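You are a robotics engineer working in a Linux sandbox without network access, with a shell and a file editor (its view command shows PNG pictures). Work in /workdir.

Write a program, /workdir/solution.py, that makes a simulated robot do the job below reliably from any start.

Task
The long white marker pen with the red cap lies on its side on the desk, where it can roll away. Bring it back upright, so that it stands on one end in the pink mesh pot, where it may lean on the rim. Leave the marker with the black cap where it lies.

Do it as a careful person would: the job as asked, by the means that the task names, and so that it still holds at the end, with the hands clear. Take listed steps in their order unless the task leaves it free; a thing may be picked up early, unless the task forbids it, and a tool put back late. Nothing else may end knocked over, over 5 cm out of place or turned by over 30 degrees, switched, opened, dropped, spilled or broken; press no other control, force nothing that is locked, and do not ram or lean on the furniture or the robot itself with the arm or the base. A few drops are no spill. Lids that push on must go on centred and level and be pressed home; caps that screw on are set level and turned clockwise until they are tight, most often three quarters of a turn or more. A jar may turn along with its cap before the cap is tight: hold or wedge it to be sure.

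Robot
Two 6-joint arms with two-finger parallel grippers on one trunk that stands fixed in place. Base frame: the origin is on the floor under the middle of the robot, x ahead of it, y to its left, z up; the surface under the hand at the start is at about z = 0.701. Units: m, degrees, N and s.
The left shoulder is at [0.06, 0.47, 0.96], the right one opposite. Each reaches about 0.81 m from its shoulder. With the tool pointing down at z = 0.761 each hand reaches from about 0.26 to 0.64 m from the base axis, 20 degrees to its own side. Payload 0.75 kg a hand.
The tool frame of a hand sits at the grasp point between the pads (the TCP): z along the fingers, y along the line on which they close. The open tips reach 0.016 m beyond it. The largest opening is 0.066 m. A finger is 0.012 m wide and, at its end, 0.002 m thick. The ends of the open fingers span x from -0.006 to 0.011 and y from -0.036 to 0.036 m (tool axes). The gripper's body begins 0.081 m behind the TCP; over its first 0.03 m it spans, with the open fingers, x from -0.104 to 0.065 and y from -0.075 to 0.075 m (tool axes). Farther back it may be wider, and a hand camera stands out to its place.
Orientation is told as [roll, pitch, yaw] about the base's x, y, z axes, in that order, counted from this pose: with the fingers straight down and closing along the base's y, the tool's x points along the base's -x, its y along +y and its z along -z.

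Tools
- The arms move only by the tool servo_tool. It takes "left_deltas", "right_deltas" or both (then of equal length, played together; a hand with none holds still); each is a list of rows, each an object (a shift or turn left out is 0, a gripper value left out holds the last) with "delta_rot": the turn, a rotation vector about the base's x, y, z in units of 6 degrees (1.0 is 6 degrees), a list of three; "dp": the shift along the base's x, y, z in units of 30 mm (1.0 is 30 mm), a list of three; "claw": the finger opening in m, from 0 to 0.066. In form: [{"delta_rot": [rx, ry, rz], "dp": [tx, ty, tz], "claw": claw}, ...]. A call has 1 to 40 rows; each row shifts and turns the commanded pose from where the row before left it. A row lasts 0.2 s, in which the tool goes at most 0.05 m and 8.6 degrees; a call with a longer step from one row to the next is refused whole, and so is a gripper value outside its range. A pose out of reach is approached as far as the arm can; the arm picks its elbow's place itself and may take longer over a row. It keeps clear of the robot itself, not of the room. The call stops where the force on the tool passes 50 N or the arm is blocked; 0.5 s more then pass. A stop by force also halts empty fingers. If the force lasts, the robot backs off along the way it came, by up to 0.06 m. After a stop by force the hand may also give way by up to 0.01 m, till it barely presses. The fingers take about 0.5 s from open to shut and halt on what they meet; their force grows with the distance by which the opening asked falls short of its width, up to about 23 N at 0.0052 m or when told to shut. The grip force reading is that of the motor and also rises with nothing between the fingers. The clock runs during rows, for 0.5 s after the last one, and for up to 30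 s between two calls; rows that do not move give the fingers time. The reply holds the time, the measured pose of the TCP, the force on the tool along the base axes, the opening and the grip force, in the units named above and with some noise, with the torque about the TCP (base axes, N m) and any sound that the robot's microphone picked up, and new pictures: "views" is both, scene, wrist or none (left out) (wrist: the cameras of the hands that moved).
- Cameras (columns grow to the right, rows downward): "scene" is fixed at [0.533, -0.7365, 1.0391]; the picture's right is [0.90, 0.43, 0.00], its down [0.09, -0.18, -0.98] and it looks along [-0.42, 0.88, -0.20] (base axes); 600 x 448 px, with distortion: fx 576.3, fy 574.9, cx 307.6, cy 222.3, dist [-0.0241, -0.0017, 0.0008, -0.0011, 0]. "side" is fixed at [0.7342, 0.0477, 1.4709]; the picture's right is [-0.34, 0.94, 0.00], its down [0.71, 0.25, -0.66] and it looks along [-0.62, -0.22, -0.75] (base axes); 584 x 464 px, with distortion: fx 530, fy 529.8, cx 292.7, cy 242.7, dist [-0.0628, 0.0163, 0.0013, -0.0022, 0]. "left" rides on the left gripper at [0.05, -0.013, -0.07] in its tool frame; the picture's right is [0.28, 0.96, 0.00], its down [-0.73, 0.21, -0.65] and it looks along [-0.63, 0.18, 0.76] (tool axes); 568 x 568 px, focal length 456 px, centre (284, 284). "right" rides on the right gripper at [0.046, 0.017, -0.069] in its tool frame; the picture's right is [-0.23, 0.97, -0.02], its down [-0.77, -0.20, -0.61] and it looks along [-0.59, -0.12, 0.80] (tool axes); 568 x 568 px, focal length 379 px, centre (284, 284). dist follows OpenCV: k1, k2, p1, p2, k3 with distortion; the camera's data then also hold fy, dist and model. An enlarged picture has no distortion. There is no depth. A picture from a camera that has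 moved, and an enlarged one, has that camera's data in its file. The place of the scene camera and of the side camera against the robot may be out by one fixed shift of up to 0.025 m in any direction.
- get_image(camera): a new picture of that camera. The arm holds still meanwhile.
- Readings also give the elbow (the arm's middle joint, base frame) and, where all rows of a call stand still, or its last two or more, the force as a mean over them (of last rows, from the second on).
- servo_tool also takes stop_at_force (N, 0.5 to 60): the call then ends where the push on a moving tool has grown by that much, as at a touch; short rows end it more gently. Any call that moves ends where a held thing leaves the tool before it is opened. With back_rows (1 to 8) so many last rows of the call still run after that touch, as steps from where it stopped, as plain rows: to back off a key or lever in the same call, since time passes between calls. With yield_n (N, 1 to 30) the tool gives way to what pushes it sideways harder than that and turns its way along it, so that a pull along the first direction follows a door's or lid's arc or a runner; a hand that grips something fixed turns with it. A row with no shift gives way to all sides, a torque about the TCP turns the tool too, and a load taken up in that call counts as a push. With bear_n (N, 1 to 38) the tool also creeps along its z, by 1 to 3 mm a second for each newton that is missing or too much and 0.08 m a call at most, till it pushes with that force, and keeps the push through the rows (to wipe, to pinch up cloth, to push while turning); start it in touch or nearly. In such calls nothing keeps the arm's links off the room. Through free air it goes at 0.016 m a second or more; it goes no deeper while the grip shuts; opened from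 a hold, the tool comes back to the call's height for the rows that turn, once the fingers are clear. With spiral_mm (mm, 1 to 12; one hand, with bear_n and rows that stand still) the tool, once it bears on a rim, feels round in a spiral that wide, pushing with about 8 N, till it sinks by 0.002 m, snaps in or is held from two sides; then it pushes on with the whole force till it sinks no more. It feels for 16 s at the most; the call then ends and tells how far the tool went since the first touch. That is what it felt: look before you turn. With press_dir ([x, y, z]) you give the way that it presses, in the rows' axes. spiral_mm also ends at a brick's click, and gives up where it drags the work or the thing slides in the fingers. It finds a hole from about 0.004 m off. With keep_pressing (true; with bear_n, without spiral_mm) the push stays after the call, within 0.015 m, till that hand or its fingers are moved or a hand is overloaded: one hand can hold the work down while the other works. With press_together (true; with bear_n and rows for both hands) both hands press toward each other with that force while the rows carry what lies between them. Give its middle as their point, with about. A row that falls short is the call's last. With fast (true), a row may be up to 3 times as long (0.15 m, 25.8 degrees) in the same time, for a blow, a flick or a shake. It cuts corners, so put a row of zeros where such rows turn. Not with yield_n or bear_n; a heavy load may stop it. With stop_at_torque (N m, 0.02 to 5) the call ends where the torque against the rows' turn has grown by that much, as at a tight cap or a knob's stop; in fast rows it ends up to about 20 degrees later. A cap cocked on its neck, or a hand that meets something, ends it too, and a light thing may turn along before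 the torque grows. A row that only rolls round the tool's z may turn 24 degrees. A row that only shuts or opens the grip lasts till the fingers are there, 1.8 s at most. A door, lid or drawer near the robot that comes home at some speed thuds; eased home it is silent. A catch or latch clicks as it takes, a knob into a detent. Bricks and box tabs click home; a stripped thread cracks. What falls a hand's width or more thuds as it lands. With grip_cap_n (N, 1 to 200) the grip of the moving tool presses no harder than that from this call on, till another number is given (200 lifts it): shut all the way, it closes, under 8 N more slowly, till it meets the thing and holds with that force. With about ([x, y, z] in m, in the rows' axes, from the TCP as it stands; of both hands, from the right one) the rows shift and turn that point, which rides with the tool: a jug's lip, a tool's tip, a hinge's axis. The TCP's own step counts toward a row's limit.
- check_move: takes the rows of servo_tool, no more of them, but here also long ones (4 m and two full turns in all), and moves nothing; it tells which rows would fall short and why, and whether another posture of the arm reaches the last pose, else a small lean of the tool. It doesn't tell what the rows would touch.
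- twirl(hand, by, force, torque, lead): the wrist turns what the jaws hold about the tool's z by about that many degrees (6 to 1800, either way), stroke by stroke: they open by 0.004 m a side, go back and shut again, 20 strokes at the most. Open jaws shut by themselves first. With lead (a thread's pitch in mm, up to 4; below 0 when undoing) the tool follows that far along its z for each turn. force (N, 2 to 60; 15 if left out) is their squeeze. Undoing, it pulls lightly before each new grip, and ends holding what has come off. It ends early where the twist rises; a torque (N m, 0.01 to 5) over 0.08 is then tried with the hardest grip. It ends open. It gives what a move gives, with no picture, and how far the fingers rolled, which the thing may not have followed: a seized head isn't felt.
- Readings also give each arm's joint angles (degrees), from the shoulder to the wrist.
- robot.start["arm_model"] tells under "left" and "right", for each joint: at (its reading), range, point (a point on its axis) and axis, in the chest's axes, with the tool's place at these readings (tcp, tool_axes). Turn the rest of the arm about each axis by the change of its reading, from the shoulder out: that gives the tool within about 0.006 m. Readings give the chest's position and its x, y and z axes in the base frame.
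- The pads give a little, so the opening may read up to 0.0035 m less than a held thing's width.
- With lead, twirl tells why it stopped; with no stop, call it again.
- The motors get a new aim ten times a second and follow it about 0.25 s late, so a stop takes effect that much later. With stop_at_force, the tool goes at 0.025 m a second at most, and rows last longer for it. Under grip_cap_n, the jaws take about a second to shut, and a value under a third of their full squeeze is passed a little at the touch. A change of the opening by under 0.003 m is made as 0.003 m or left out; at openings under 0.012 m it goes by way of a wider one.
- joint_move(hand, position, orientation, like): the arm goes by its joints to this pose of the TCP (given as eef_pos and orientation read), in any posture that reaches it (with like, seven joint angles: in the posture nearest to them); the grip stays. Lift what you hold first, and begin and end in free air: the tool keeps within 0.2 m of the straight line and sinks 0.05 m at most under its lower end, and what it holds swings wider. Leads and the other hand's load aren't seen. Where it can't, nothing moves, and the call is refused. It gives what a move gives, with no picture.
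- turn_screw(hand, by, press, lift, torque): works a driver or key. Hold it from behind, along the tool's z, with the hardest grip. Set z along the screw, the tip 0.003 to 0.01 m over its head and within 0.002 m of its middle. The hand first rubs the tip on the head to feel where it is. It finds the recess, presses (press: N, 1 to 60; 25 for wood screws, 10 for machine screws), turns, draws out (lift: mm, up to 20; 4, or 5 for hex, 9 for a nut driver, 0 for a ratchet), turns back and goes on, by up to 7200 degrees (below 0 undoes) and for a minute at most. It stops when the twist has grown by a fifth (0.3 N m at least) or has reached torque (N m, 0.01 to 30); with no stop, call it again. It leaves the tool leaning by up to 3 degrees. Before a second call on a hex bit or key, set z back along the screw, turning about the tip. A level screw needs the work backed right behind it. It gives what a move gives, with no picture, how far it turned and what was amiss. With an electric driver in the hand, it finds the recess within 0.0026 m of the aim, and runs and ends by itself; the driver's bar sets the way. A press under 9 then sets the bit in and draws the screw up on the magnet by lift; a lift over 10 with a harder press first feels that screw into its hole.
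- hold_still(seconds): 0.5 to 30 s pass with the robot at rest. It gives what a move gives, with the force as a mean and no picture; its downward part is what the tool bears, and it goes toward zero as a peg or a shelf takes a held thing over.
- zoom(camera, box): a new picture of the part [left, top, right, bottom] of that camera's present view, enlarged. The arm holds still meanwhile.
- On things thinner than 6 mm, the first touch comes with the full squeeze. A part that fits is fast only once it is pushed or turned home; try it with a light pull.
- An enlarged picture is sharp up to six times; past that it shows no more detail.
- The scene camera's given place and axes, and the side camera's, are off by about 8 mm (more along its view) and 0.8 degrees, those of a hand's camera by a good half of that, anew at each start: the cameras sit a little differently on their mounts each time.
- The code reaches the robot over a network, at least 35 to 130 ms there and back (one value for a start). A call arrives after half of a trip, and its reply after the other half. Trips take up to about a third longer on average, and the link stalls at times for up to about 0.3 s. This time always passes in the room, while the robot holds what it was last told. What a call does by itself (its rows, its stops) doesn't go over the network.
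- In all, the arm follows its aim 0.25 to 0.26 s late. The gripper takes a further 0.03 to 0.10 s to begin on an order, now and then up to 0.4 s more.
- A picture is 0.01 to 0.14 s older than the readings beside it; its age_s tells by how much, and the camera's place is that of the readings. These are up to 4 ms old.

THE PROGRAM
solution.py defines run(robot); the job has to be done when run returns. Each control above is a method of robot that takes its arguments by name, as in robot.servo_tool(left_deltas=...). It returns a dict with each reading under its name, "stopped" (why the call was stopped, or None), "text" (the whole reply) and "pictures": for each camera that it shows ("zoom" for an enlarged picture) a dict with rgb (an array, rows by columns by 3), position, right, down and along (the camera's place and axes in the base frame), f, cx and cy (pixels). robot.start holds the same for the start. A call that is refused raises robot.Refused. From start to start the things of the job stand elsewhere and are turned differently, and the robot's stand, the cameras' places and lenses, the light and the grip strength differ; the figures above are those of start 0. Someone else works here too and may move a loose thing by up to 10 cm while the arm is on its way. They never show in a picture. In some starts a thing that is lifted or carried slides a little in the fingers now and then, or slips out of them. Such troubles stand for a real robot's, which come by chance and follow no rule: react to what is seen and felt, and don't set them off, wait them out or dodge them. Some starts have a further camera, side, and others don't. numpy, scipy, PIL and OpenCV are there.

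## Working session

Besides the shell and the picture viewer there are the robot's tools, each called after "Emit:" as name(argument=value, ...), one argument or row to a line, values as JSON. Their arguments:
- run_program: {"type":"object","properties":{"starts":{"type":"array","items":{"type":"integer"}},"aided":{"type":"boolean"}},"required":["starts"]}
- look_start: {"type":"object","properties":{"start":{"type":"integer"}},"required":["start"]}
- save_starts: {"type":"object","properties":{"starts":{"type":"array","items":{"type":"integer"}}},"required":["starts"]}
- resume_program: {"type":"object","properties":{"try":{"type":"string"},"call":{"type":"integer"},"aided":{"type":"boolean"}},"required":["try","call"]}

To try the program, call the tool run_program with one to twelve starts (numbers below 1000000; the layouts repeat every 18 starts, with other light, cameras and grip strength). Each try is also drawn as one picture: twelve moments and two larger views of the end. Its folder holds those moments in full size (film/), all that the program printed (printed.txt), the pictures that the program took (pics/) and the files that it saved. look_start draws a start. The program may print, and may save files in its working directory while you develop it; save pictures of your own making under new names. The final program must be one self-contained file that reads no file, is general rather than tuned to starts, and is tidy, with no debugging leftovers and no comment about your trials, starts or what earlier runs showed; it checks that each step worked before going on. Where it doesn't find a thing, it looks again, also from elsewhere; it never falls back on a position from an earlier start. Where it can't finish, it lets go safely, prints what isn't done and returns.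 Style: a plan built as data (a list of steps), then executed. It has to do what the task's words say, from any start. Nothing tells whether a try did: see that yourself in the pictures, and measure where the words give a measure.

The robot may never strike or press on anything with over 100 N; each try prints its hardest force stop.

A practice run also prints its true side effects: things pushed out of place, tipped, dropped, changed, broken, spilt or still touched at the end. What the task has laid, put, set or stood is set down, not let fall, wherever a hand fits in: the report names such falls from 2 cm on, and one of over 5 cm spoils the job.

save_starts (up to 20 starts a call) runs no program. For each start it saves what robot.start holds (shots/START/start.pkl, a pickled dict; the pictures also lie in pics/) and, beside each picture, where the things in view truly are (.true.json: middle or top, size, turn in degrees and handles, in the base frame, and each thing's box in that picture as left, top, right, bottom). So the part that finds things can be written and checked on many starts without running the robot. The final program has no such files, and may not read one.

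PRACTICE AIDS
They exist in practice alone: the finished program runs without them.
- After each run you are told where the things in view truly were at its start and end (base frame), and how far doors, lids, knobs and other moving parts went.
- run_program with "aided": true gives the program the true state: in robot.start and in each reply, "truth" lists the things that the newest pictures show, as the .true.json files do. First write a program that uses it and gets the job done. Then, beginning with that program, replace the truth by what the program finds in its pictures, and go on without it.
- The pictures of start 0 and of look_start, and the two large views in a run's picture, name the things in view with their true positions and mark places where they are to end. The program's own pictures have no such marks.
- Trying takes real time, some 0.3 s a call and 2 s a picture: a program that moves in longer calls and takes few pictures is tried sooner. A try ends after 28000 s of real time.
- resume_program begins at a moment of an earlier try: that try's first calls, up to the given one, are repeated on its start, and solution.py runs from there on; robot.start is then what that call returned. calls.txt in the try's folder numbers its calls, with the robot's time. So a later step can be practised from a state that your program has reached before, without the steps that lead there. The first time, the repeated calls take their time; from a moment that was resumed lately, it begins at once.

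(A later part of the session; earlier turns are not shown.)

```bash
cd /workdir && md5sum solution.py dev/final.py && wc -l solution.py && ls runs | tail -30
```

```text
8c36c327d11f3d7dc8822090ed3a203c  solution.py
8c36c327d11f3d7dc8822090ed3a203c  dev/final.py
1429 solution.py
015_start111
016_start1000
016_start112
016_start113
016_start114
016_start115
016_start116
016_start117
016_start2001
016_start3002
016_start4003
016_start5004
016_start6005
017_start108
018_start47
018_start50
018_start56
018_start65
019_start216
019_start217
019_start218
019_start219
019_start220
019_start221
019_start222
019_start223
019_start224
019_start225
019_start226
019_start227
```

```bash
cd /workdir && cat solution.py | sed -n 1,500p
```

```text
"""Stands the red-capped marker upright in the pink mesh pot.

Each round surveys the desk, builds a plan (a list of steps) and executes it. Every step checks
its own result; after a setback the hands are made safe and the next round starts from what is seen.
Lengths are in metres and angles in radians, in the base frame, unless stated otherwise.
"""
import copy
import itertools
from collections import Counter
from dataclasses import dataclass, replace
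from typing import Callable

import cv2
import numpy as np
from scipy import ndimage
from scipy.optimize import least_squares
from scipy.spatial.transform import Rotation

UP = np.array([0.0, 0.0, 1.0])
FLAT = np.array([1.0, 1.0, 0.0])

# Shapes, in marker lengths. The marker's axis runs from its plug (0) to its cap (1).
PLUG_END, BARREL_END, CAP_START = 0.063, 0.615, 0.63
PLUG_RADIUS, BARREL_RADIUS, CAP_RADIUS = 0.054, 0.059, 0.066
POT_RADIUS, POT_HEIGHT, POT_WALL = 0.295, 0.727, 0.025
POT_RIM, POT_FOOT, POT_FLOOR = 0.045, 0.06, 0.032

# The hand as balls (x, y, z, radius) in the tool frame; a finger's y counts from its pad.
FINGER_BALLS = [(0.002, 0.003, 0.008, 0.008), (0, 0.007, -0.01, 0.013),
                (0, 0.012, -0.032, 0.02), (0, 0.015, -0.055, 0.028)]
BODY_BALLS = [(x, y, -0.085, 0.022) for x in (-0.02, 0.02) for y in (-0.055, 0, 0.055)] + [
    (0.052, 0.013, -0.075, 0.018), (0.052, -0.013, -0.075, 0.018), (-0.093, 0, -0.122, 0.032),
    (-0.05, 0, -0.125, 0.02), (0, 0, -0.115, 0.035), (0, 0, -0.16, 0.035), (0, 0, -0.2, 0.04)]
FINGER_TIP = np.array([[-0.004, 0, 0.016], [0.009, 0, 0.016]])
FINGER_ROOT = np.array([[x, y, -0.05] for x in (-0.028, 0.028) for y in (0.002, 0.03)])

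# Openings of the fingers: for looking, for coming down on the marker, for letting go, close around it.
WIDE, ASTRIDE, LOOSE, SNUG = 0.066, 0.046, 0.035, 0.024

# The beam that carries the arms: its front edge, its middle height and half its thickness.
BEAM_FRONT, BEAM_HEIGHT, BEAM_HALF = 0.18, 0.803, 0.03

# Places on the desk (x, y) that the left and the right hand's cameras search, one pair after another.
LOOKOUTS = [((0.42, 0.11), (0.42, -0.11)), ((0.4, -0.02), (0.38, -0.3)), ((0.45, 0.3), (0.4, 0.02)),
            ((0.58, 0.16), (0.55, -0.16)), ((0.5, 0.45), (0.48, -0.45))]
NEARBY = (0.07, 0.07, 0.008)
HOVER, ABOVE_RIM = 0.1, 0.06

# Bounds on the cost of a way to do the job, and on how often the job is attempted.
GOOD_ENOUGH, TOO_RISKY, RELAY_COST = 5.0, 16.0, 1.5
ROUNDS, MOST_LOST = 24, 4


class Setback(Exception):
    """A step did not have the result that it was meant to have."""


class Lost(Setback):
    """A thing, or a way to it, was not found."""


# ---------------------------------------------------------------- geometry

def unit(v):
    return v / (np.linalg.norm(v, axis=-1, keepdims=True) + 1e-12)


def ramp(value, low, high):
    return np.clip((value - low) / (high - low), 0.0, 1.0)


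def heading(angle):
    return np.array([np.cos(angle), np.sin(angle), 0.0])


def headings(count):
    return [heading(angle) for angle in np.linspace(0, 2 * np.pi, count, endpoint=False)]


def angle_between(a, b):
    return np.arccos(np.clip(a @ b, -1.0, 1.0))


def turn(vector):
    return cv2.Rodrigues(np.asarray(vector, float))[0]


def turn_vector(matrix):
    return Rotation.from_matrix(matrix).as_rotvec()


def about_y(angle):
    c, s = np.cos(angle), np.sin(angle)
    return np.array([[c, 0, s], [0, 1, 0], [-s, 0, c]])


def about_z(angle):
    c, s = np.cos(angle), np.sin(angle)
    return np.array([[c, -s, 0], [s, c, 0], [0, 0, 1]])


def frame(first, second=None):
    """Right-handed axes (columns) along the first direction and as near as can be to the second."""
    if second is None:
        second = np.eye(3)[np.abs(first).argmin()]
    second = unit(second - (second @ first) * first)
    return np.column_stack([first, second, np.cross(first, second)])


def tool_axes(orientation):
    return Rotation.from_euler('xyz', orientation, degrees=True).as_matrix() @ np.diag([-1.0, 1.0, -1.0])


# ---------------------------------------------------------------- arms

class Arm:
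    """One arm: its kinematics, its latest readings and its moves."""

    JOINTS = [0, 1, 3, 4, 5, 6]

    def __init__(self, robot, name):
        self.robot, self.name = robot, name
        model, chest = robot.start['arm_model'][name], np.array(robot.start['chest position'])
        self.shoulder, elbow, wrist = np.array(model['point'])[[1, 3, 5]] + chest
        self.upper, self.fore = np.linalg.norm(elbow - self.shoulder), np.linalg.norm(wrist - elbow)
        self.hand = np.linalg.norm(model['tcp'] + chest - wrist)
        mirror = np.sign(model['axis'][0][2])
        self.signs = np.array([mirror, 1, 1, mirror, 1, mirror])
        self.limits = np.sort(np.radians(model['range'])[self.JOINTS] * self.signs[:, None], axis=1)
        posture, out = np.radians(model['at'])[self.JOINTS] * self.signs, elbow - self.shoulder
        self.crook = np.arctan2(out @ heading(posture[0]), out[2]) - posture[1]
        self.read(robot.start)
        self.aim = self.place, self.axes

    def read(self, reply):
        self.place = np.array(reply[self.name + '_eef_pos'], float)
        self.axes = tool_axes(reply[self.name + '_orientation'])
        self.posture = np.radians(reply[self.name + '_joint angles'])[self.JOINTS] * self.signs
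        self.width = reply[self.name + '_width']

    def forward(self, q):
        """The tool's place and axes, the elbow and the wrist in a posture."""
        waist = about_z(q[0])
        elbow = self.shoulder + self.upper * (waist @ about_y(q[1] + self.crook))[:, 2]
        fore = waist @ about_y(q[1] + q[2])
        wrist = elbow + self.fore * fore[:, 2]
        axes = fore @ about_z(q[3]) @ about_y(q[4]) @ about_z(q[5])
        return wrist + self.hand * axes[:, 2], axes, elbow, wrist

    def inverse(self, place, axes, spare=0.07):
        """The posture for a tool pose, or None where a joint would have less than spare left."""
        wrist = place - self.hand * axes[:, 2] - self.shoulder
        cosine = (wrist @ wrist - self.upper ** 2 - self.fore ** 2) / (2 * self.upper * self.fore)
        if abs(cosine) >= 1:
            return None
        bend, waist = np.arccos(cosine), np.arctan2(wrist[1], wrist[0])
        lean = (np.arctan2(np.hypot(*wrist[:2]), wrist[2])
                - np.arctan2(self.fore * np.sin(bend), self.upper + self.fore * cosine))
        rest = (about_z(waist) @ about_y(lean + bend)).T @ axes
        q = np.array([waist, lean - self.crook, bend + self.crook, np.arctan2(rest[1, 2], rest[0, 2]),
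                      np.arccos(np.clip(rest[2, 2], -1, 1)), np.arctan2(rest[2, 1], -rest[2, 0])])
        return q if self.room(q) > spare else None

    def room(self, q):
        """How far the joints are from their ends; a nearly straight wrist or elbow counts as an end."""
        return min((q - self.limits[:, 0]).min(), (self.limits[:, 1] - q).min(), q[4] - 0.25, q[2] - self.crook - 0.37)

    def raised(self, q, height):
        """A posture with the tool higher: straight above if that is in reach, else by a swing of the shoulder."""
        place, axes = self.forward(q)[:2]
        higher = self.inverse(place + height * UP, axes, 0.02)
        if higher is None or np.abs(higher - q).max() > 1.0:
            higher = q - [0, height / np.linalg.norm((place - self.shoulder) * FLAT), 0, 0, 0, 0]
        return higher

    def balls(self, q, width):
        """Centres and radii of balls that cover fingers (tips first), hand and forearm."""
        place, axes, elbow, wrist = self.forward(q)
        hand = np.array([(x, side * (width / 2 + y), z, radius) for x, y, z, radius in FINGER_BALLS
                         for side in (1, -1)] + BODY_BALLS)
        forearm = wrist + np.outer(np.arange(1, 7) / 6, elbow - wrist)
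        return np.vstack([place + hand[:, :3] @ axes.T, forearm]), np.append(hand[:, 3], np.full(6, 0.04))

    def play(self, poses, claw=None):
        """Leads the commanded pose through the given poses, one row each."""
        rows = []
        for place, axes in poses:
            rows.append({'dp': ((place - self.aim[0]) / 0.03).tolist(),
                         'delta_rot': (np.degrees(turn_vector(axes @ self.aim[1].T)) / 6).tolist()})
            self.aim = place, axes
        if claw is not None:
            rows[0]['claw'] = claw
        for first in range(0, len(rows), 40):
            try:
                reply = self.robot.servo_tool(**{self.name + '_deltas': rows[first:first + 40]})
            except self.robot.Refused as refusal:
                self.aim = self.place, self.axes
                raise Setback(f'a move was refused: {refusal}') from refusal
            self.read(reply)
            if reply['stopped'] or 'out of reach' in reply['text']:
                self.aim = self.place, self.axes
            if reply['stopped']:
                raise Setback(reply['stopped'])

    def shift(self, offset, twist=np.zeros(3), pace=0.02):
        """Moves the commanded pose along a straight line."""
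        count = int(max(np.linalg.norm(offset) / pace, np.linalg.norm(twist) / 0.1)) + 1
        place, axes = self.aim
        self.play([(place + part * offset, turn(part * twist) @ axes) for part in np.arange(1, count + 1) / count])

    def follow(self, postures, pace=0.035, claw=None):
        """Goes by the joints through the given postures, shedding the lag of the soft joints on the way."""
        poses = []
        for start, end in itertools.pairwise([self.posture] + postures):
            for count in itertools.count(int(np.abs(end - start).max() / 0.17) + 2):
                leg = [self.forward(q)[:2] for q in np.linspace(start, end, count + 1)]
                if all(np.linalg.norm(b[0] - a[0]) < pace and np.linalg.norm(turn_vector(b[1] @ a[1].T)) < 0.125
                       for a, b in itertools.pairwise(leg)):
                    break
            poses += leg[1:]
        lag, twist = self.aim[0] - self.place, turn_vector(self.aim[1] @ self.axes.T)
        poses += poses[-1:] * (int(max(np.linalg.norm(lag) / 0.01, np.linalg.norm(twist) / 0.02)) + 1 - len(poses))
        left = np.linspace(1, 0, len(poses) + 1)[1:]
        self.play([(place + part * lag, turn(part * twist) @ axes) for (place, axes), part in zip(poses, left)], claw)

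    def set_jaws(self, opening):
        self.play([self.aim] * 3, opening)

    def feel_down(self, depth):
        """Sinks in small steps until the tool stalls on something, then takes the push off again."""
        lowest = self.place[2] - depth
        while self.place[2] > lowest:
            before = self.place[2]
            self.shift(-0.003 * UP)
            if before - self.place[2] < 0.0008:
                self.shift(0.007 * UP)
                return True
        return False

    def rise(self, height):
        """Lifts the tool by a height as read, making up for the joints' friction."""
        goal = self.place[2] + height
        for _ in range(4):
            if self.place[2] > goal - 0.015:
                return
            step = goal - self.place[2] + 0.012
            if self.inverse(self.aim[0] + step * UP, self.aim[1], 0.0) is not None:
                self.shift(step * UP)
            else:
                self.follow([self.raised(self.posture, step + 0.01)], 0.02)
        raise Setback(f'the {self.name} hand does not rise')


# ---------------------------------------------------------------- pictures

WHITE, RED = 1, -1


def redness(c):
    return c[..., 0] - np.maximum(c[..., 1], c[..., 2])


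def whiteness(c):
    return np.minimum(c[..., 1], c[..., 2])


def pinkness(c):
    return c[..., 0] - c[..., 1]


def paleness(c):
    return 2 * whiteness(c) - c[..., 0]


def is_red(c):
    return ramp(redness(c) / (c[..., 0] + 25), 0.2, 0.42)


def is_white(c, light):
    """How white a colour is, where light is the brightness of the red parts next to it."""
    return ramp(whiteness(c) / light, 0.5, 0.85) * ramp(whiteness(c) / (c[..., 0] + 1), 0.5, 0.72)


def is_pink(c):
    bluish = (c[..., 2] - c[..., 1]) / (np.abs(pinkness(c)) + 10)
    return ramp(pinkness(c) / (c[..., 0] + 25), 0.04, 0.14) * ramp(bluish, -0.5, -0.2)


def is_edge(contrast, usual):
    return np.maximum(contrast / (np.abs(contrast) + usual), -0.1)


class View:
    """One picture with its camera's geometry, its colours balanced on the dark desk."""

    def __init__(self, name, picture, desk, arm=None):
        self.name = name
        self.given_place = self.place = np.array(picture['position'], float)
        self.given_axes = self.axes = np.column_stack([picture['right'], picture['down'], picture['along']])
        self.pivot = arm.place if arm else self.place
        self.focal = np.array([picture['f'], picture.get('fy', picture['f'])], np.float32)
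        self.centre = np.array([picture['cx'], picture['cy']], np.float32) - 0.5
        self.bulge = float(picture.get('dist', [0.0])[0])
        rgb = np.asarray(picture['rgb'], np.float32)
        self.size = np.array(rgb.shape[1::-1])
        self.open = np.ones(self.size[::-1], np.uint8)
        if arm:
            self.mask_fingers(arm)
        pixels = self.grid(8)
        colours = rgb[pixels[:, 1], pixels[:, 0]]
        rays = self.rays(pixels) @ self.axes.T
        spots = self.place + rays * (desk - self.place[2]) / np.minimum(rays[:, 2:], -1e-3)
        on_desk = ((np.abs(spots[:, :2] - [0.45, 0]) < [0.35, 0.6]).all(1) & (self.open[pixels[:, 1], pixels[:, 0]] > 0)
                   & (np.ptp(colours, axis=1) < 0.45 * colours.max(1)) & (colours.min(1) < 150))
        tint = np.median(colours[on_desk] if on_desk.sum() > 100 else colours, axis=0) + 5
        self.level = float(tint.mean())
        self.rgb = rgb * (self.level / tint)
        self.blurs = {}

    def mask_fingers(self, arm):
        for side in (1, -1):
            corners = (np.vstack([FINGER_TIP, FINGER_ROOT]) + [0, arm.width / 2, 0]) * [1, side, 1]
            outline = self.pixels(self.local(arm.place + corners @ arm.axes.T))
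            cv2.fillConvexPoly(self.open, cv2.convexHull(outline.astype(np.int32)), 0)

    def mask_robot(self, arms):
        """Leaves out the dark pixels where an arm may be, which would pass for the desk."""
        covered = np.zeros_like(self.open)
        for arm in arms:
            if arm.name != self.name:
                for centre, radius in zip(*arm.balls(arm.posture, arm.width)):
                    point = self.local(centre)
                    if point[2] > 0.05:
                        size = int((radius + 0.01) * self.focal[0] / point[2])
                        cv2.circle(covered, self.pixels(point).astype(int).tolist(), size, 1, -1)
        self.open[(covered > 0) & self.bare()] = 0

    def unmasked(self):
        view = copy.copy(self)
        view.open = np.ones_like(self.open)
        return view

    def grid(self, step):
        return np.mgrid[0:self.size[0]:step, 0:self.size[1]:step].reshape(2, -1).T

    def local(self, points):
        return (points - self.place) @ self.axes

    def pixels(self, points):
        """Where points given in the camera's axes lie in the picture."""
        flat = points[..., :2] / np.maximum(points[..., 2:], 1e-3)
        spread = np.minimum(flat[..., :1] ** 2 + flat[..., 1:] ** 2, 1.0)
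        return flat * (1 + self.bulge * spread) * self.focal + self.centre

    def rays(self, pixels):
        flat = (pixels - self.centre) / self.focal
        flat = flat / (1 + self.bulge * (flat ** 2).sum(-1, keepdims=True))
        return unit(np.concatenate([flat, np.ones_like(flat[..., :1])], -1))

    def sample(self, image, points, mode=cv2.INTER_LINEAR):
        """An image's values at a table of points in the camera's axes; zero outside the picture."""
        pixels = self.pixels(points).astype(np.float32)
        pixels[(pixels < 0) | (pixels > self.size - 1)] = -9
        return cv2.remap(image, pixels, None, mode)

    def shows(self, points):
        return self.sample(self.open, points, cv2.INTER_NEAREST) > 0

    def blurred(self, sigma):
        grade = max(round(2 * np.log2(sigma)), -1)
        if grade not in self.blurs:
            self.blurs[grade] = cv2.GaussianBlur(self.rgb, (0, 0), 2 ** (grade / 2))
        return self.blurs[grade]

    def bare(self):
        """Where the picture shows nothing but the dark desk."""
        rgb = self.blurred(1.0)
        return (rgb.mean(2) < 1.6 * self.level) & (np.ptp(rgb, axis=2) < 8 + 0.3 * self.level)


def facing_frames(feet, axes):
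    """For each pose three rows: sideways, toward the camera, along the axis."""
    side = unit(np.cross(-feet, axes))
    return np.stack([side, np.cross(axes, side), axes], 1)


def marker_match(view, image, feet, axes, gap):
    """How well a marker in each pose (camera axes, marker lengths) explains the picture."""
    frames = facing_frames(feet, axes)
    eye = -(frames @ feet[..., None])

    def points(side, toward, along):
        return feet[:, None] + np.stack(np.broadcast_arrays(side, toward, along), -1).astype(np.float32) @ frames

    def skin(along, toward):
        spots = points(BARREL_RADIUS * np.resize([0.4, -0.4], len(along)), BARREL_RADIUS * toward, along)
        return view.sample(image, spots), view.shows(spots)

    def edge(sign, inner, outer):
        a, b = view.sample(image, inner), view.sample(image, outer)
        quality = whiteness if sign == WHITE else redness
        contrast = np.maximum(quality(a) - quality(b), 0.7 * sign * (paleness(a) - paleness(b)))
        return np.where(view.shows(inner) & b.any(-1), is_edge(contrast, 8 + 0.12 * light), 0.25).mean(1)

    def flanks(sign, radius, along):
        sides, along = np.repeat([1, -1], len(along)), np.tile(along, 2)
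        return edge(sign, points(sides * (radius - gap), 0, along), points(sides * (radius + gap), 0, along))

    def across(sign, radius, along, way, is_end=False):
        slant = np.arctan2(way * (eye[:, 2] - along), eye[:, 1])
        half = -np.sign(slant) if is_end else 1
        side, toward = np.array([-0.6, 0, 0.6]), half * np.array([0.8, 1, 0.8])
        out, on = -half * gap * np.sin(slant), way * gap * np.cos(slant)
        return edge(sign, points((radius - out) * side, (radius - out) * toward, along - on),
                    points((radius + out) * side, (radius + out) * toward, along + on))

    barrel, cap = np.linspace(0.1, 0.57, 7), np.linspace(0.66, 0.94, 5)
    end_on = np.array([0, 0, 0, 0, 0, 1, -1]) * (eye[:, 2] - 0.5) > eye[:, 1]
    colours, shown = skin(np.append(cap, [0.975, 0.025]), np.where(end_on, -0.4, 0.8))
    red = is_red(colours) * shown
    light = (((red * colours[..., 0]).sum(1) + 0.6 * view.level) / (red.sum(1) + 0.2))[:, None]
    reds = np.where(shown, red, 0.3).mean(1)
    colours, shown = skin(barrel, 0.9)
    whites = np.where(shown, is_white(colours, light), 0.4).mean(1)
    edges = (3 * flanks(WHITE, BARREL_RADIUS, barrel) + 2 * flanks(RED, CAP_RADIUS, cap)
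             + across(WHITE, BARREL_RADIUS, BARREL_END, 1) + across(WHITE, BARREL_RADIUS, PLUG_END, -1)
             + across(RED, CAP_RADIUS, CAP_START, -1) + across(RED, PLUG_RADIUS, 0.0, -1, True)
             + across(RED, 0.88 * CAP_RADIUS, 0.997, 1, True)) / 10
    return edges * whites * np.sqrt(reds)


def pot_match(view, image, feet, axes, gap):
    """How well a pot in each pose (camera axes, marker lengths) explains the picture."""
    frames = facing_frames(feet, axes)
    radial = np.array(headings(20), np.float32) @ frames
    foot, axis = feet[:, None], axes[:, None]
    sight = unit(foot + 0.5 * POT_HEIGHT * axis)
    outward = unit(radial - (radial * sight).sum(-1, keepdims=True) * sight)
    near = (-(radial * foot).sum(-1, keepdims=True) > POT_RADIUS).astype(np.float32)

    def edge(inner, outer):
        a, b = view.sample(image, inner), view.sample(image, outer)
        contrast = np.maximum(pinkness(a) - pinkness(b), 0.6 * (a[..., 0] - b[..., 0]))
        shown = view.shows(inner) & view.shows(outer)
        return (np.where(shown, is_edge(contrast, 10 + 0.3 * view.level), 0.15).mean(1),
                np.where(shown, is_pink(a), 0.45).mean(1))

    rim = foot + POT_RADIUS * radial + (POT_HEIGHT - POT_RIM * near) * axis
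    mouth = foot + (POT_RADIUS - POT_WALL) * radial + (POT_HEIGHT - POT_RIM * (1 - near)) * axis
    base = foot + POT_RADIUS * radial + POT_FOOT * (1 - near) * axis
    sides = np.repeat([1, -1], 4)[:, None] * frames[:, :1]
    wall = foot + (POT_RADIUS - 0.01) * sides + np.tile(np.linspace(0.15, 0.6, 4), 2)[:, None] * axis
    within = min(gap, 0.5 * POT_WALL) * outward
    parts = [edge(rim - within, rim + gap * outward), edge(mouth + within, mouth - gap * outward),
             edge(base - gap * outward, base + gap * outward), edge(wall - gap * sides, wall + gap * sides)]
    edges, pink = np.tensordot([0.33, 0.22, 0.3, 0.15], parts, 1)
    return edges * ramp(pink, 0.1, 0.6)


def marker_seeds(view, span):
    """Pixels where red meets white, strongest first; span is a marker's length in pixels."""
    sigma = float(np.clip(0.04 * span, 1.0, 12.0))
    rgb = view.blurred(0.7)
    red, lit = (cv2.GaussianBlur(is_red(rgb) * weight, (0, 0), sigma) for weight in (1, rgb[..., 0]))
    meeting = red * cv2.GaussianBlur(is_white(rgb, (lit + 0.03 * view.level) / (red + 0.01)), (0, 0), sigma)
    rows, columns = np.nonzero((meeting == ndimage.maximum_filter(meeting, int(3 * sigma))) & (meeting > 0.01))
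    return np.column_stack([columns, rows])[np.argsort(-meeting[rows, columns])]


def pot_seeds(view, span):
    """Pixels in pink surroundings; span is a marker's length in pixels."""
    pink = cv2.blur(is_pink(view.blurred(1.5)), (int(0.45 * span),) * 2)
    pixels = view.grid(max(int(0.055 * span), 2))
    return pixels[pink[pixels[:, 1], pixels[:, 0]] > 0.25]


@dataclass(frozen=True)
class Shape:
    """How a thing is searched for. Anchors are the places along its axis that seeds may mark."""
    length: float
    match: Callable
    seeds: Callable
    anchors: tuple
    most_seeds: int
    coarse_gap: float
    weak_score: float
    sure_score: float


MARKER = Shape(1.0, marker_match, marker_seeds, (BARREL_END, PLUG_END), 16, 0.035, 0.3, 0.6)
POT = Shape(POT_HEIGHT, pot_match, pot_seeds, (POT_HEIGHT / 2,), 4000, 0.05, 0.24, 0.42)


@dataclass
class Guess:
    """Where a thing may be.

    The point at anchor along its axis is near place, with the covariance spread. Its axis differs from
    the given one by so little that stiffness times the difference is about 1 at most. To be believed, it
    needs so much support from one picture, or so much from several.
```

```bash
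cd /workdir && cat solution.py | sed -n 500,950p
```

```text
    needs so much support from one picture, or so much from several.
    """
    shape: Shape
    state: str
    anchor: float
    place: np.ndarray
    spread: np.ndarray
    axis: np.ndarray
    stiffness: np.ndarray
    needs: tuple = (1.0, 1.0)

    def askew(self, axes):
        return (((axes - self.axis) @ self.stiffness) ** 2).sum(1)

    def directions(self):
        heights, angles = np.linspace(-1, 1, 1200), 2.39996 * np.arange(1200)
        radii = np.sqrt(1 - heights ** 2)
        sphere = np.column_stack([radii * np.cos(angles), radii * np.sin(angles), heights])
        askew = self.askew(sphere)
        return sphere[askew <= max(askew.min(), 1.3)]

    def weights(self, view):
        """The inverse of the spread, allowing for the camera's own error."""
        return np.linalg.inv(self.spread + (0.04 * np.linalg.norm(self.place - view.place)) ** 2 * np.eye(3))


@dataclass
class Sighting:
    """A shape fitted to one picture: the ends of its axis, in the camera's axes and marker lengths."""
    view: View
    shape: Shape
    ends: np.ndarray
    score: float

    def axis(self):
        return self.view.axes @ unit(self.ends[1] - self.ends[0])

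    def middle(self, length):
        return self.view.place + self.view.axes @ self.ends.mean(0) * length


def first_poses(view, guess, length, doubt):
    """Middles and axes (camera axes, marker lengths) worth trying for a guess."""
    shape, directions, weights = guess.shape, guess.directions() @ view.axes, guess.weights(view)
    distance = np.linalg.norm(guess.place - view.place)
    spots = np.random.default_rng(0).multivariate_normal(guess.place, np.linalg.inv(weights), 2000 // len(directions))
    middles = [view.local(spots)[:, None] / length - (guess.anchor - shape.length / 2) * directions]
    rays = view.rays(shape.seeds(view, view.focal[0] * length / distance)) @ view.axes.T
    factors = np.exp(0.11 * np.arange(-round(doubt / 0.11), round(doubt / 0.11) + 1))
    for anchor in shape.anchors:
        offset = (anchor - guess.anchor) * length
        expected = guess.place + offset * guess.axis - view.place
        spots = rays * np.maximum(rays @ weights @ expected / (rays @ weights * rays).sum(1), 0.04)[:, None]
        slack = np.linalg.inv(guess.spread + (abs(offset) + 0.1 * distance) ** 2 * np.eye(3))
        spots = spots[((spots - expected) @ slack * (spots - expected)).sum(1) < 2][:shape.most_seeds]
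        middles.append((spots @ view.axes / length)[:, None, None] * factors[:, None, None]
                       - (anchor - shape.length / 2) * directions)
    middles = np.concatenate([part.reshape(-1, 3) for part in middles])
    return middles, np.tile(directions, (len(middles) // len(directions), 1))


def find(view, guess, length, doubt):
    """The fits of a guessed thing to one picture; doubt is the relative doubt about its distance."""
    shape, weights = guess.shape, guess.weights(view)

    def rate(middles, axes, gap, span):
        feet = (middles - shape.length / 2 * axes).astype(np.float32)
        off = (feet + guess.anchor * axes) @ view.axes.T * length + view.place - guess.place
        unlikely = guess.askew(axes @ view.axes.T) + (off @ weights * off).sum(1)
        match = shape.match(view, view.blurred(gap * span / 2), feet, axes.astype(np.float32), gap)
        return match - 0.007 * unlikely - 0.03 * np.maximum(unlikely - 12, 0)

    def refine(middle, axis):
        random = np.random.default_rng(0)
        span = view.focal[0] / np.linalg.norm(middle)
        fine = float(np.clip(1.3 / span, 0.011, shape.coarse_gap))
        poses = np.append(middle, axis) + random.normal(size=(200, 6)) * np.repeat([0.03, 0.08], 3)
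        poses[:, :3] += np.outer(random.normal(size=200), 0.07 * middle)
        for gap in np.geomspace(shape.coarse_gap, fine, 8).tolist() + [fine] * 5:
            poses[:, 3:] = unit(poses[:, 3:])
            scores = rate(poses[:, :3], poses[:, 3:], gap, span)
            elite = poses[np.argsort(-scores)[:30]]
            mean = elite.mean(0)
            poses = mean + 1.2 * random.normal(size=(200, 30)) @ (elite - mean) / np.sqrt(30)
        # Blur makes a bright thing look a few pixels larger, and so nearer, than it is.
        ends = mean[:3] * (1 + 2.0 / span) + np.outer([-0.5, 0.5], unit(mean[3:])) * shape.length
        return Sighting(view, shape, ends, float(scores.max()))

    middles, axes = first_poses(view, guess, length, doubt)
    span = view.focal[0] / np.median(np.linalg.norm(middles, axis=1))
    scores = np.concatenate([rate(middles[i:i + 2000], axes[i:i + 2000], shape.coarse_gap, span)
                             for i in range(0, len(axes), 2000)])
    found, least = [], max(0.6 * scores.max(), 0.35 * shape.weak_score)
    while len(found) < 3 and scores.max() > least:
        best = scores.argmax()
        found.append(refine(middles[best], axes[best]))
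        scores[np.linalg.norm(np.cross(unit(middles), middles[best]), axis=1) < 0.12] = 0
    return [sighting for sighting in found if sighting.score > shape.weak_score]


def agree(a, b, length, doubt):
    """Whether two sightings can be of the same thing."""
    spread = np.zeros((3, 3))
    for sighting in (a, b):
        sight = sighting.middle(length) - sighting.view.place
        spread += (0.4 * doubt) ** 2 * np.outer(sight, sight) + 0.022 ** 2 * np.eye(3)
    apart = a.middle(length) - b.middle(length)
    return apart @ np.linalg.solve(spread, apart) < 7 and angle_between(a.axis(), b.axis()) < 0.6


def best_supported(views, guesses, length, doubt):
    """The guess that the pictures bear out best and the sightings that agree on it, if convincing."""
    best, most = (None, []), 0.0
    for guess in guesses:
        found = [find(view, guess, length, doubt) for view in views]
        for leader in itertools.chain(*found):
            fitting = [[s for s in in_view if agree(leader, s, length, doubt)] for in_view in found]
            group = [max(in_view, key=lambda s: s.score) for in_view in fitting if in_view]
            weak, sure = guess.shape.weak_score, guess.shape.sure_score
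            margin = sum((s.score - weak) / (sure - weak) for s in group) - guess.needs[len(group) > 1]
            if margin > most:
                best, most = (guess, group), margin
    return best


# ---------------------------------------------------------------- what is where

@dataclass
class Thing:
    """A thing as located: its state, the ends of its axis (plug and cap, or foot and mouth)."""
    state: str
    ends: np.ndarray

    @property
    def middle(self):
        return self.ends.mean(0)

    @property
    def axis(self):
        return unit(self.ends[1] - self.ends[0])


class Calibration:
    """A running estimate of the desk's height, the marker's length and each camera's error.

    A camera's error is a turn and a shift of what carries it, and a shift on its mount. For a hand,
    the first two also tell how far its true pose is from its readings; they fade as the posture changes.
    """

    def __init__(self, cameras, arms):
        self.arms = {arm.name: arm for arm in arms}
        self.postures = {arm.name: arm.posture for arm in arms}
        self.slots = {name: 2 + 9 * i + np.arange(9) for i, name in enumerate(cameras)}
        hand, fixed = [0.04] * 3 + [0.004] * 3 + [0.003] * 3, [0.01] * 3 + [0.002] * 3 + [0.005, 0.005, 0.01]
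        self.spread = np.concatenate([[0.08, 0.015]] + [hand if name in self.arms else fixed for name in cameras])
        self.mean = np.append([0.75, 0.135], np.zeros(9 * len(cameras)))
        self.cov = np.diag(self.spread ** 2)
        for i in range(3, 6):
            shared = [slots[i] for name, slots in self.slots.items() if name not in self.arms]
            self.cov[np.ix_(shared, shared)] += 0.011 ** 2

    @property
    def desk(self):
        return self.mean[0]

    @property
    def length(self):
        return self.mean[1]

    @property
    def doubt(self):
        return 0.17 + 1.5 * np.sqrt(self.cov[1, 1]) / self.length

    def true_pose(self, arm, state=None):
        error = (self.mean if state is None else state)[self.slots[arm.name]]
        return arm.place + error[3:6], turn(error[:3]) @ arm.axes

    def camera_pose(self, view, state=None):
        error = (self.mean if state is None else state)[self.slots[view.name]]
        twist = turn(error[:3])
        place = view.pivot + error[3:6] + twist @ (view.given_place - view.pivot + view.given_axes @ error[6:])
        return place, twist @ view.given_axes

    def age(self):
        """Loosens the estimate for what has moved since the last look."""
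        kept = np.ones_like(self.mean)
        for name, arm in self.arms.items():
            kept[self.slots[name][:6]] = np.exp(-np.linalg.norm(arm.posture - self.postures[name]) / 3)
            self.postures[name] = arm.posture
        self.mean = self.mean * kept
        self.cov = self.cov * np.outer(kept, kept) + np.diag((1 - kept ** 2 + 0.0004) * self.spread ** 2)

    def touched_desk(self, arm):
        """Takes in that this hand's fingertips are on the desk."""
        self.age()
        place, axes = self.true_pose(arm)
        tips = place[2] + (FINGER_TIP @ axes[2]).min() - abs(axes[2, 1]) * arm.width / 2
        row = np.zeros_like(self.mean)
        row[0], row[self.slots[arm.name][5]] = 1, -1
        gain = self.cov @ row / (row @ self.cov @ row + 0.0012 ** 2)
        self.mean = self.mean + gain * (tips - self.desk)
        self.cov = self.cov - np.outer(gain, row @ self.cov)

    def misfit(self, state, ends, sighting):
        """How far a thing's ends are from where a picture shows them, in standard deviations."""
        view, seen = sighting.view, sighting.ends
        place, axes = self.camera_pose(view, state)
        ends = (ends - place) @ axes / state[1]
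        far = np.linalg.norm(seen, axis=1)
        sideways = (0.006 / far + 0.8 / view.focal[0]) * np.where(view.shows(seen[None])[0], 1, 4)
        depth = np.log(np.linalg.norm(ends, axis=1).mean() / far.mean()) / (0.015 + 2 * far.mean() / view.focal[0])
        vague = 1 + max(sighting.shape.sure_score + 0.03 - sighting.score, 0) / 0.07
        return np.append((unit(ends) - unit(seen)) / sideways[:, None], depth) / vague

    def strain(self, state, ends, guess, grip):
        """How far a thing's ends are from what its state allows, in standard deviations."""
        desk, length = state[:2]
        size = [(np.linalg.norm(ends[1] - ends[0]) - guess.shape.length * length) / 0.0003]
        if guess.state == 'standing':
            return np.append(size, [*(ends[1] - ends[0])[:2] / 0.0005, (ends[0, 2] - desk) / 0.0005])
        if guess.state == 'lying':
            return np.append(size, (ends[:, 2] - desk - np.array([BARREL_RADIUS, CAP_RADIUS]) * length) / 0.001)
        if guess.state == 'held':
            place, axes = self.true_pose(grip.arm, state)
            free, held = (ends[::grip.end] - place) @ axes
            return np.concatenate([size, (held - grip.tip + length * grip.way) / [0.008, 0.002, 0.008],
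                                   (free - grip.tip) / [0.03, 0.005, 0.03]])
        return np.append(size, (ends[guess.anchor] - guess.place) / 0.03)

    def locate(self, findings, grip):
        """Fits the things and the calibration to the sightings, leaving out those that do not fit."""
        count = len(self.mean)
        whiten = np.linalg.inv(np.linalg.cholesky(self.cov))

        def residuals(state):
            parts = [whiten @ (state[:count] - self.mean)]
            for ends, (guess, group) in zip(state[count:].reshape(-1, 2, 3), findings):
                parts.append(self.strain(state, ends, guess, grip))
                for sighting in group:
                    misfit = self.misfit(state, ends, sighting)
                    parts.append(misfit / (1 + misfit @ misfit / 16) ** 0.25)
            return np.concatenate(parts)

        state = [self.mean]
        for guess, group in findings:
            best = max(group, key=lambda s: s.score)
            half = best.axis() * guess.shape.length * self.length / 2
            state += [best.middle(self.length) - half, best.middle(self.length) + half]
        state = np.concatenate(state)
        while True:
            fit = least_squares(residuals, state, x_scale='jac', ftol=1e-4, max_nfev=40)
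            state, places = fit.x, fit.x[count:].reshape(-1, 2, 3)
            misfits = [(np.linalg.norm(self.misfit(state, ends, sighting)), group, i)
                       for ends, (_, group) in zip(places, findings) if len(group) > 1
                       for i, sighting in enumerate(group)]
            worst, group, i = max(misfits, key=lambda m: m[0], default=(0, None, None))
            if worst < 6:
                break
            del group[i]
        self.mean, self.cov = state[:count], np.linalg.inv(fit.jac.T @ fit.jac)[:count, :count]
        return [Thing(guess.state, ends) for ends, (guess, _) in zip(places, findings)]


class Clutter:
    """What else stands on the desk, carved out of the pictures.

    Space is free where some camera sees bare desk through it, and so is all that lies above it.
    The pot, what it hides, and the gap between the robot and the desk are left out.
    """

    CELL, CORNER, COUNTS, TALLEST = 0.01, np.array([0.1, -0.75]), (80, 150, 30), 20

    def __init__(self, views, calibration, marker, pot):
        self.origin = np.append(self.CORNER, calibration.desk + self.CELL / 2)
        cells = self.origin + self.CELL * np.moveaxis(np.indices(self.COUNTS[:2] + (self.TALLEST,)), 0, -1)
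        ground, length = cells[:, :, 0], calibration.length
        seen, free = np.zeros(ground.shape[:2], bool), np.zeros(cells.shape[:3], bool)
        for view in views:
            points = view.local(cells).reshape(self.COUNTS[0], -1, 3)
            shown = view.shows(points)
            margin = view.sample(cv2.distanceTransform(view.bare().astype(np.uint8), cv2.DIST_L2, 3), points)
            past_pot = np.linalg.norm(np.cross(unit(ground - view.place), pot.middle - view.place), axis=2)
            seen |= shown.reshape(free.shape)[..., 0] & (past_pot > 0.52 * length)
            free |= (shown & (margin * points[..., 2] / view.focal[0] > 0.008)).reshape(free.shape)
        ahead = ground[..., 0] - BEAM_FRONT
        desk = ndimage.binary_opening(free[..., 0], iterations=2) & (ahead > 0.03)
        in_gap = np.logical_and.accumulate(~desk, axis=0) & (ahead < 0.13)
        along = np.clip((ground - marker.ends[0]) @ marker.axis, 0, length)[..., None]
        free[np.linalg.norm(ground - marker.ends[0] - along * marker.axis, axis=2) < 0.03] = True
        at_pot = np.linalg.norm(ground - pot.ends[0], axis=2) < POT_RADIUS * length + 0.025
        solid = np.zeros(self.COUNTS, bool)
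        solid[..., :self.TALLEST] = np.logical_and.accumulate(~free, axis=2) & (seen & ~at_pot & ~in_gap)[..., None]
        solid[..., 0] = solid[..., 1]
        self.distances = ndimage.distance_transform_edt(~solid) * self.CELL
        self.elbowroom = ndimage.distance_transform_edt(free[..., 0] & (ahead > 0.06)) * self.CELL

    def distance(self, points):
        return ndimage.map_coordinates(self.distances, ((points - self.origin) / self.CELL).T, order=1, mode='nearest')

    def bare_around(self, points):
        """How far the desk is seen to be bare around each point."""
        return ndimage.map_coordinates(self.elbowroom, ((points - self.origin) / self.CELL).T[:2], order=1)


class World:
    """The arms and what is known of the things at present."""

    def __init__(self, robot):
        self.robot = robot
        self.arms = [Arm(robot, 'left'), Arm(robot, 'right')]
        self.cameras = [name for name in ('scene', 'side') if name in robot.start['pictures']] + ['left', 'right']
        self.calibration = Calibration(self.cameras, self.arms)
        self.marker = self.pot = self.clutter = self.pick = self.grip = None
        self.views, self.tried, self.times_lost = [], Counter(), 0

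    def other(self, arm):
        return self.arms[arm is self.arms[0]]

    def look(self, pot_guess, marker_guesses):
        """Takes new pictures and returns the marker and the pot as located in them, or None for each.

        The pot is found first and lines the cameras up; marker_guesses makes its guesses from that pot.
        """
        calibration = self.calibration
        reply = self.robot.hold_still(seconds=0.5)
        for arm in self.arms:
            arm.read(reply)
        calibration.age()
        pictures = {name: self.robot.get_image(camera=name)['pictures'][name] for name in self.cameras}
        self.views = [View(name, picture, calibration.desk, calibration.arms.get(name))
                      for name, picture in pictures.items()]
        self.place_cameras(calibration)
        for view in self.views:
            view.mask_robot(self.arms)
        pot = best_supported(self.views, [pot_guess], calibration.length, calibration.doubt)
        trial = copy.copy(calibration)
        guesses = marker_guesses(trial.locate([pot], None)[0] if pot[1] else None, trial)
        self.place_cameras(trial)
        views = [view.unmasked() if self.grip and view.name == self.grip.arm.name else view for view in self.views]
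        marker = best_supported(views, guesses, trial.length, trial.doubt)
        findings = [finding for finding in (marker, pot) if finding[1]]
        things = calibration.locate(findings, self.grip) if findings else []
        self.place_cameras(calibration)
        marker, pot = (things.pop(0) if group else None for _, group in (marker, pot))
        self.marker, self.pot = marker or self.marker, pot or self.pot
        return marker, pot

    def place_cameras(self, calibration):
        for view in self.views:
            view.place, view.axes = calibration.camera_pose(view)

    def risk(self, arm, posture, width, grip=None, wanted=0.03):
        """A cost for coming nearer than wanted to the desk, the beam, the pot or other things."""
        centres, radii = arm.balls(posture, width)
        desk, length = self.calibration.desk, self.calibration.length
        if grip:
            place, axes = arm.forward(posture)[:2]
            marker = place + (grip.tip - np.outer([0.05, 0.3, 0.55], grip.way) * length) @ axes.T
            centres, radii = np.vstack([centres, marker]), np.append(radii, [0.01] * 3)
        beam = np.hypot(np.maximum(centres[:, 0] - BEAM_FRONT, 0),
                        np.maximum(np.abs(centres[:, 2] - BEAM_HEIGHT) - BEAM_HALF, 0))
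        off = centres - self.pot.ends[1]
        pot = np.hypot(np.maximum(np.hypot(off[:, 0], off[:, 1]) - POT_RADIUS * length, 0), np.maximum(off[:, 2], 0))
        gaps = np.array([(beam - radii).min(), (pot - radii).min() + 0.01,
                         (centres[:, 2] - desk - radii)[6:].min() + 0.015,
                         (self.clutter.distance(centres) - radii).min() + 0.008])
        return 8 * float((np.maximum(1 - gaps / wanted, 0) ** 2).sum())

    def crowding(self, arm, posture, other_postures):
        """A cost for coming near the other arm in any of the given postures."""
        centres, radii = arm.balls(posture, WIDE)
        gap = np.inf
        for other in other_postures:
            others, sizes = self.other(arm).balls(other, WIDE)
            gap = min(gap, (np.linalg.norm(centres[:, None] - others, axis=2) - radii[:, None] - sizes).min())
        return 8 * max(1 - gap / 0.07, 0) ** 2


# ---------------------------------------------------------------- choosing grips and ways

@dataclass
class Grip:
    """How a hand holds the marker.

    end is 1 where the cap's end is in the hand and -1 for the plug's; tip is the free end and way the
    direction to it, both in the tool frame. roll tilts the hand to one side of the lying marker.
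    """
    arm: Arm
    end: int
    tip: np.ndarray
    way: np.ndarray
    roll: float = 0.0

    @property
    def kind(self):
        return self.arm.name, self.end, self.way[0] > 0

    def tool_pose(self, tip, way, closing):
        """The tool pose that puts the free end at tip, pointing along way, the jaws along closing."""
        axes = frame(way, closing) @ frame(self.way, np.array([0.0, 1.0, 0.0])).T
        return tip - axes @ self.tip, axes

    def level_pose(self, marker):
        """The tool pose at which the held marker lies as the given one does."""
        way = -self.end * unit(marker.axis * FLAT)
        closing = np.sign(self.way[0]) * np.cross(way, UP) + np.tan(self.roll) * UP
        return self.tool_pose(marker.ends[::self.end][0], way, closing)

    def approach(self, axes):
        """The side to come from so that the hand's camera has the marker in view."""
        return UP if self.way[0] > 0 else -axes[:, 2]

    def held_ends(self, place, axes, length):
        return (place + np.array([self.tip, self.tip - length * self.way]) @ axes.T)[::self.end]


@dataclass
class Option:
    """A way to do part of the job, its cost and the postures above and at its goal."""
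    cost: float
    grip: Grip = None
    above: np.ndarray = None
    at: np.ndarray = None


NO_OPTION = Option(np.inf)


def cheapest(options):
    return min(options, key=lambda option: option.cost, default=NO_OPTION)


def grips(world, leans, insets, rolls=(0.0,)):
    """Grips with the fingers leaning along the marker, inset from one end, each with a cost."""
    length = world.calibration.length
    for arm, end, facing, lean, inset, roll in itertools.product(world.arms, (1, -1), (-1, 1), leans, insets, rolls):
        way = np.array([facing * np.cos(lean), 0, np.sin(lean)])
        down = np.array([-facing * np.sin(lean), 0, np.cos(lean)])
        depth = BARREL_RADIUS * length - abs(roll) * SNUG / 2
        pad = FINGER_TIP.mean(0) * [1, 0, 0]
        pad[2] = ((FINGER_TIP @ down).max() - depth - pad @ down) / down[2]
        grip = Grip(arm, end, pad + (length - inset) * way, way, roll)
        unusual = 1.5 * (facing > 0) + 0.8 * (end < 0) + 3 * abs(lean - leans[0]) + 10 * abs(inset - insets[0])
        yield Option(unusual + 12 * abs(roll) + 0.3 * min(world.tried[grip.kind], 6), grip)


def descent(world, grip, pose, offset, width):
    """The option of coming to a tool pose from an offset."""
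    arm, (place, axes) = grip.arm, pose
    at = arm.inverse(place, axes)
    above = None if at is None else arm.inverse(place + offset, axes)
```

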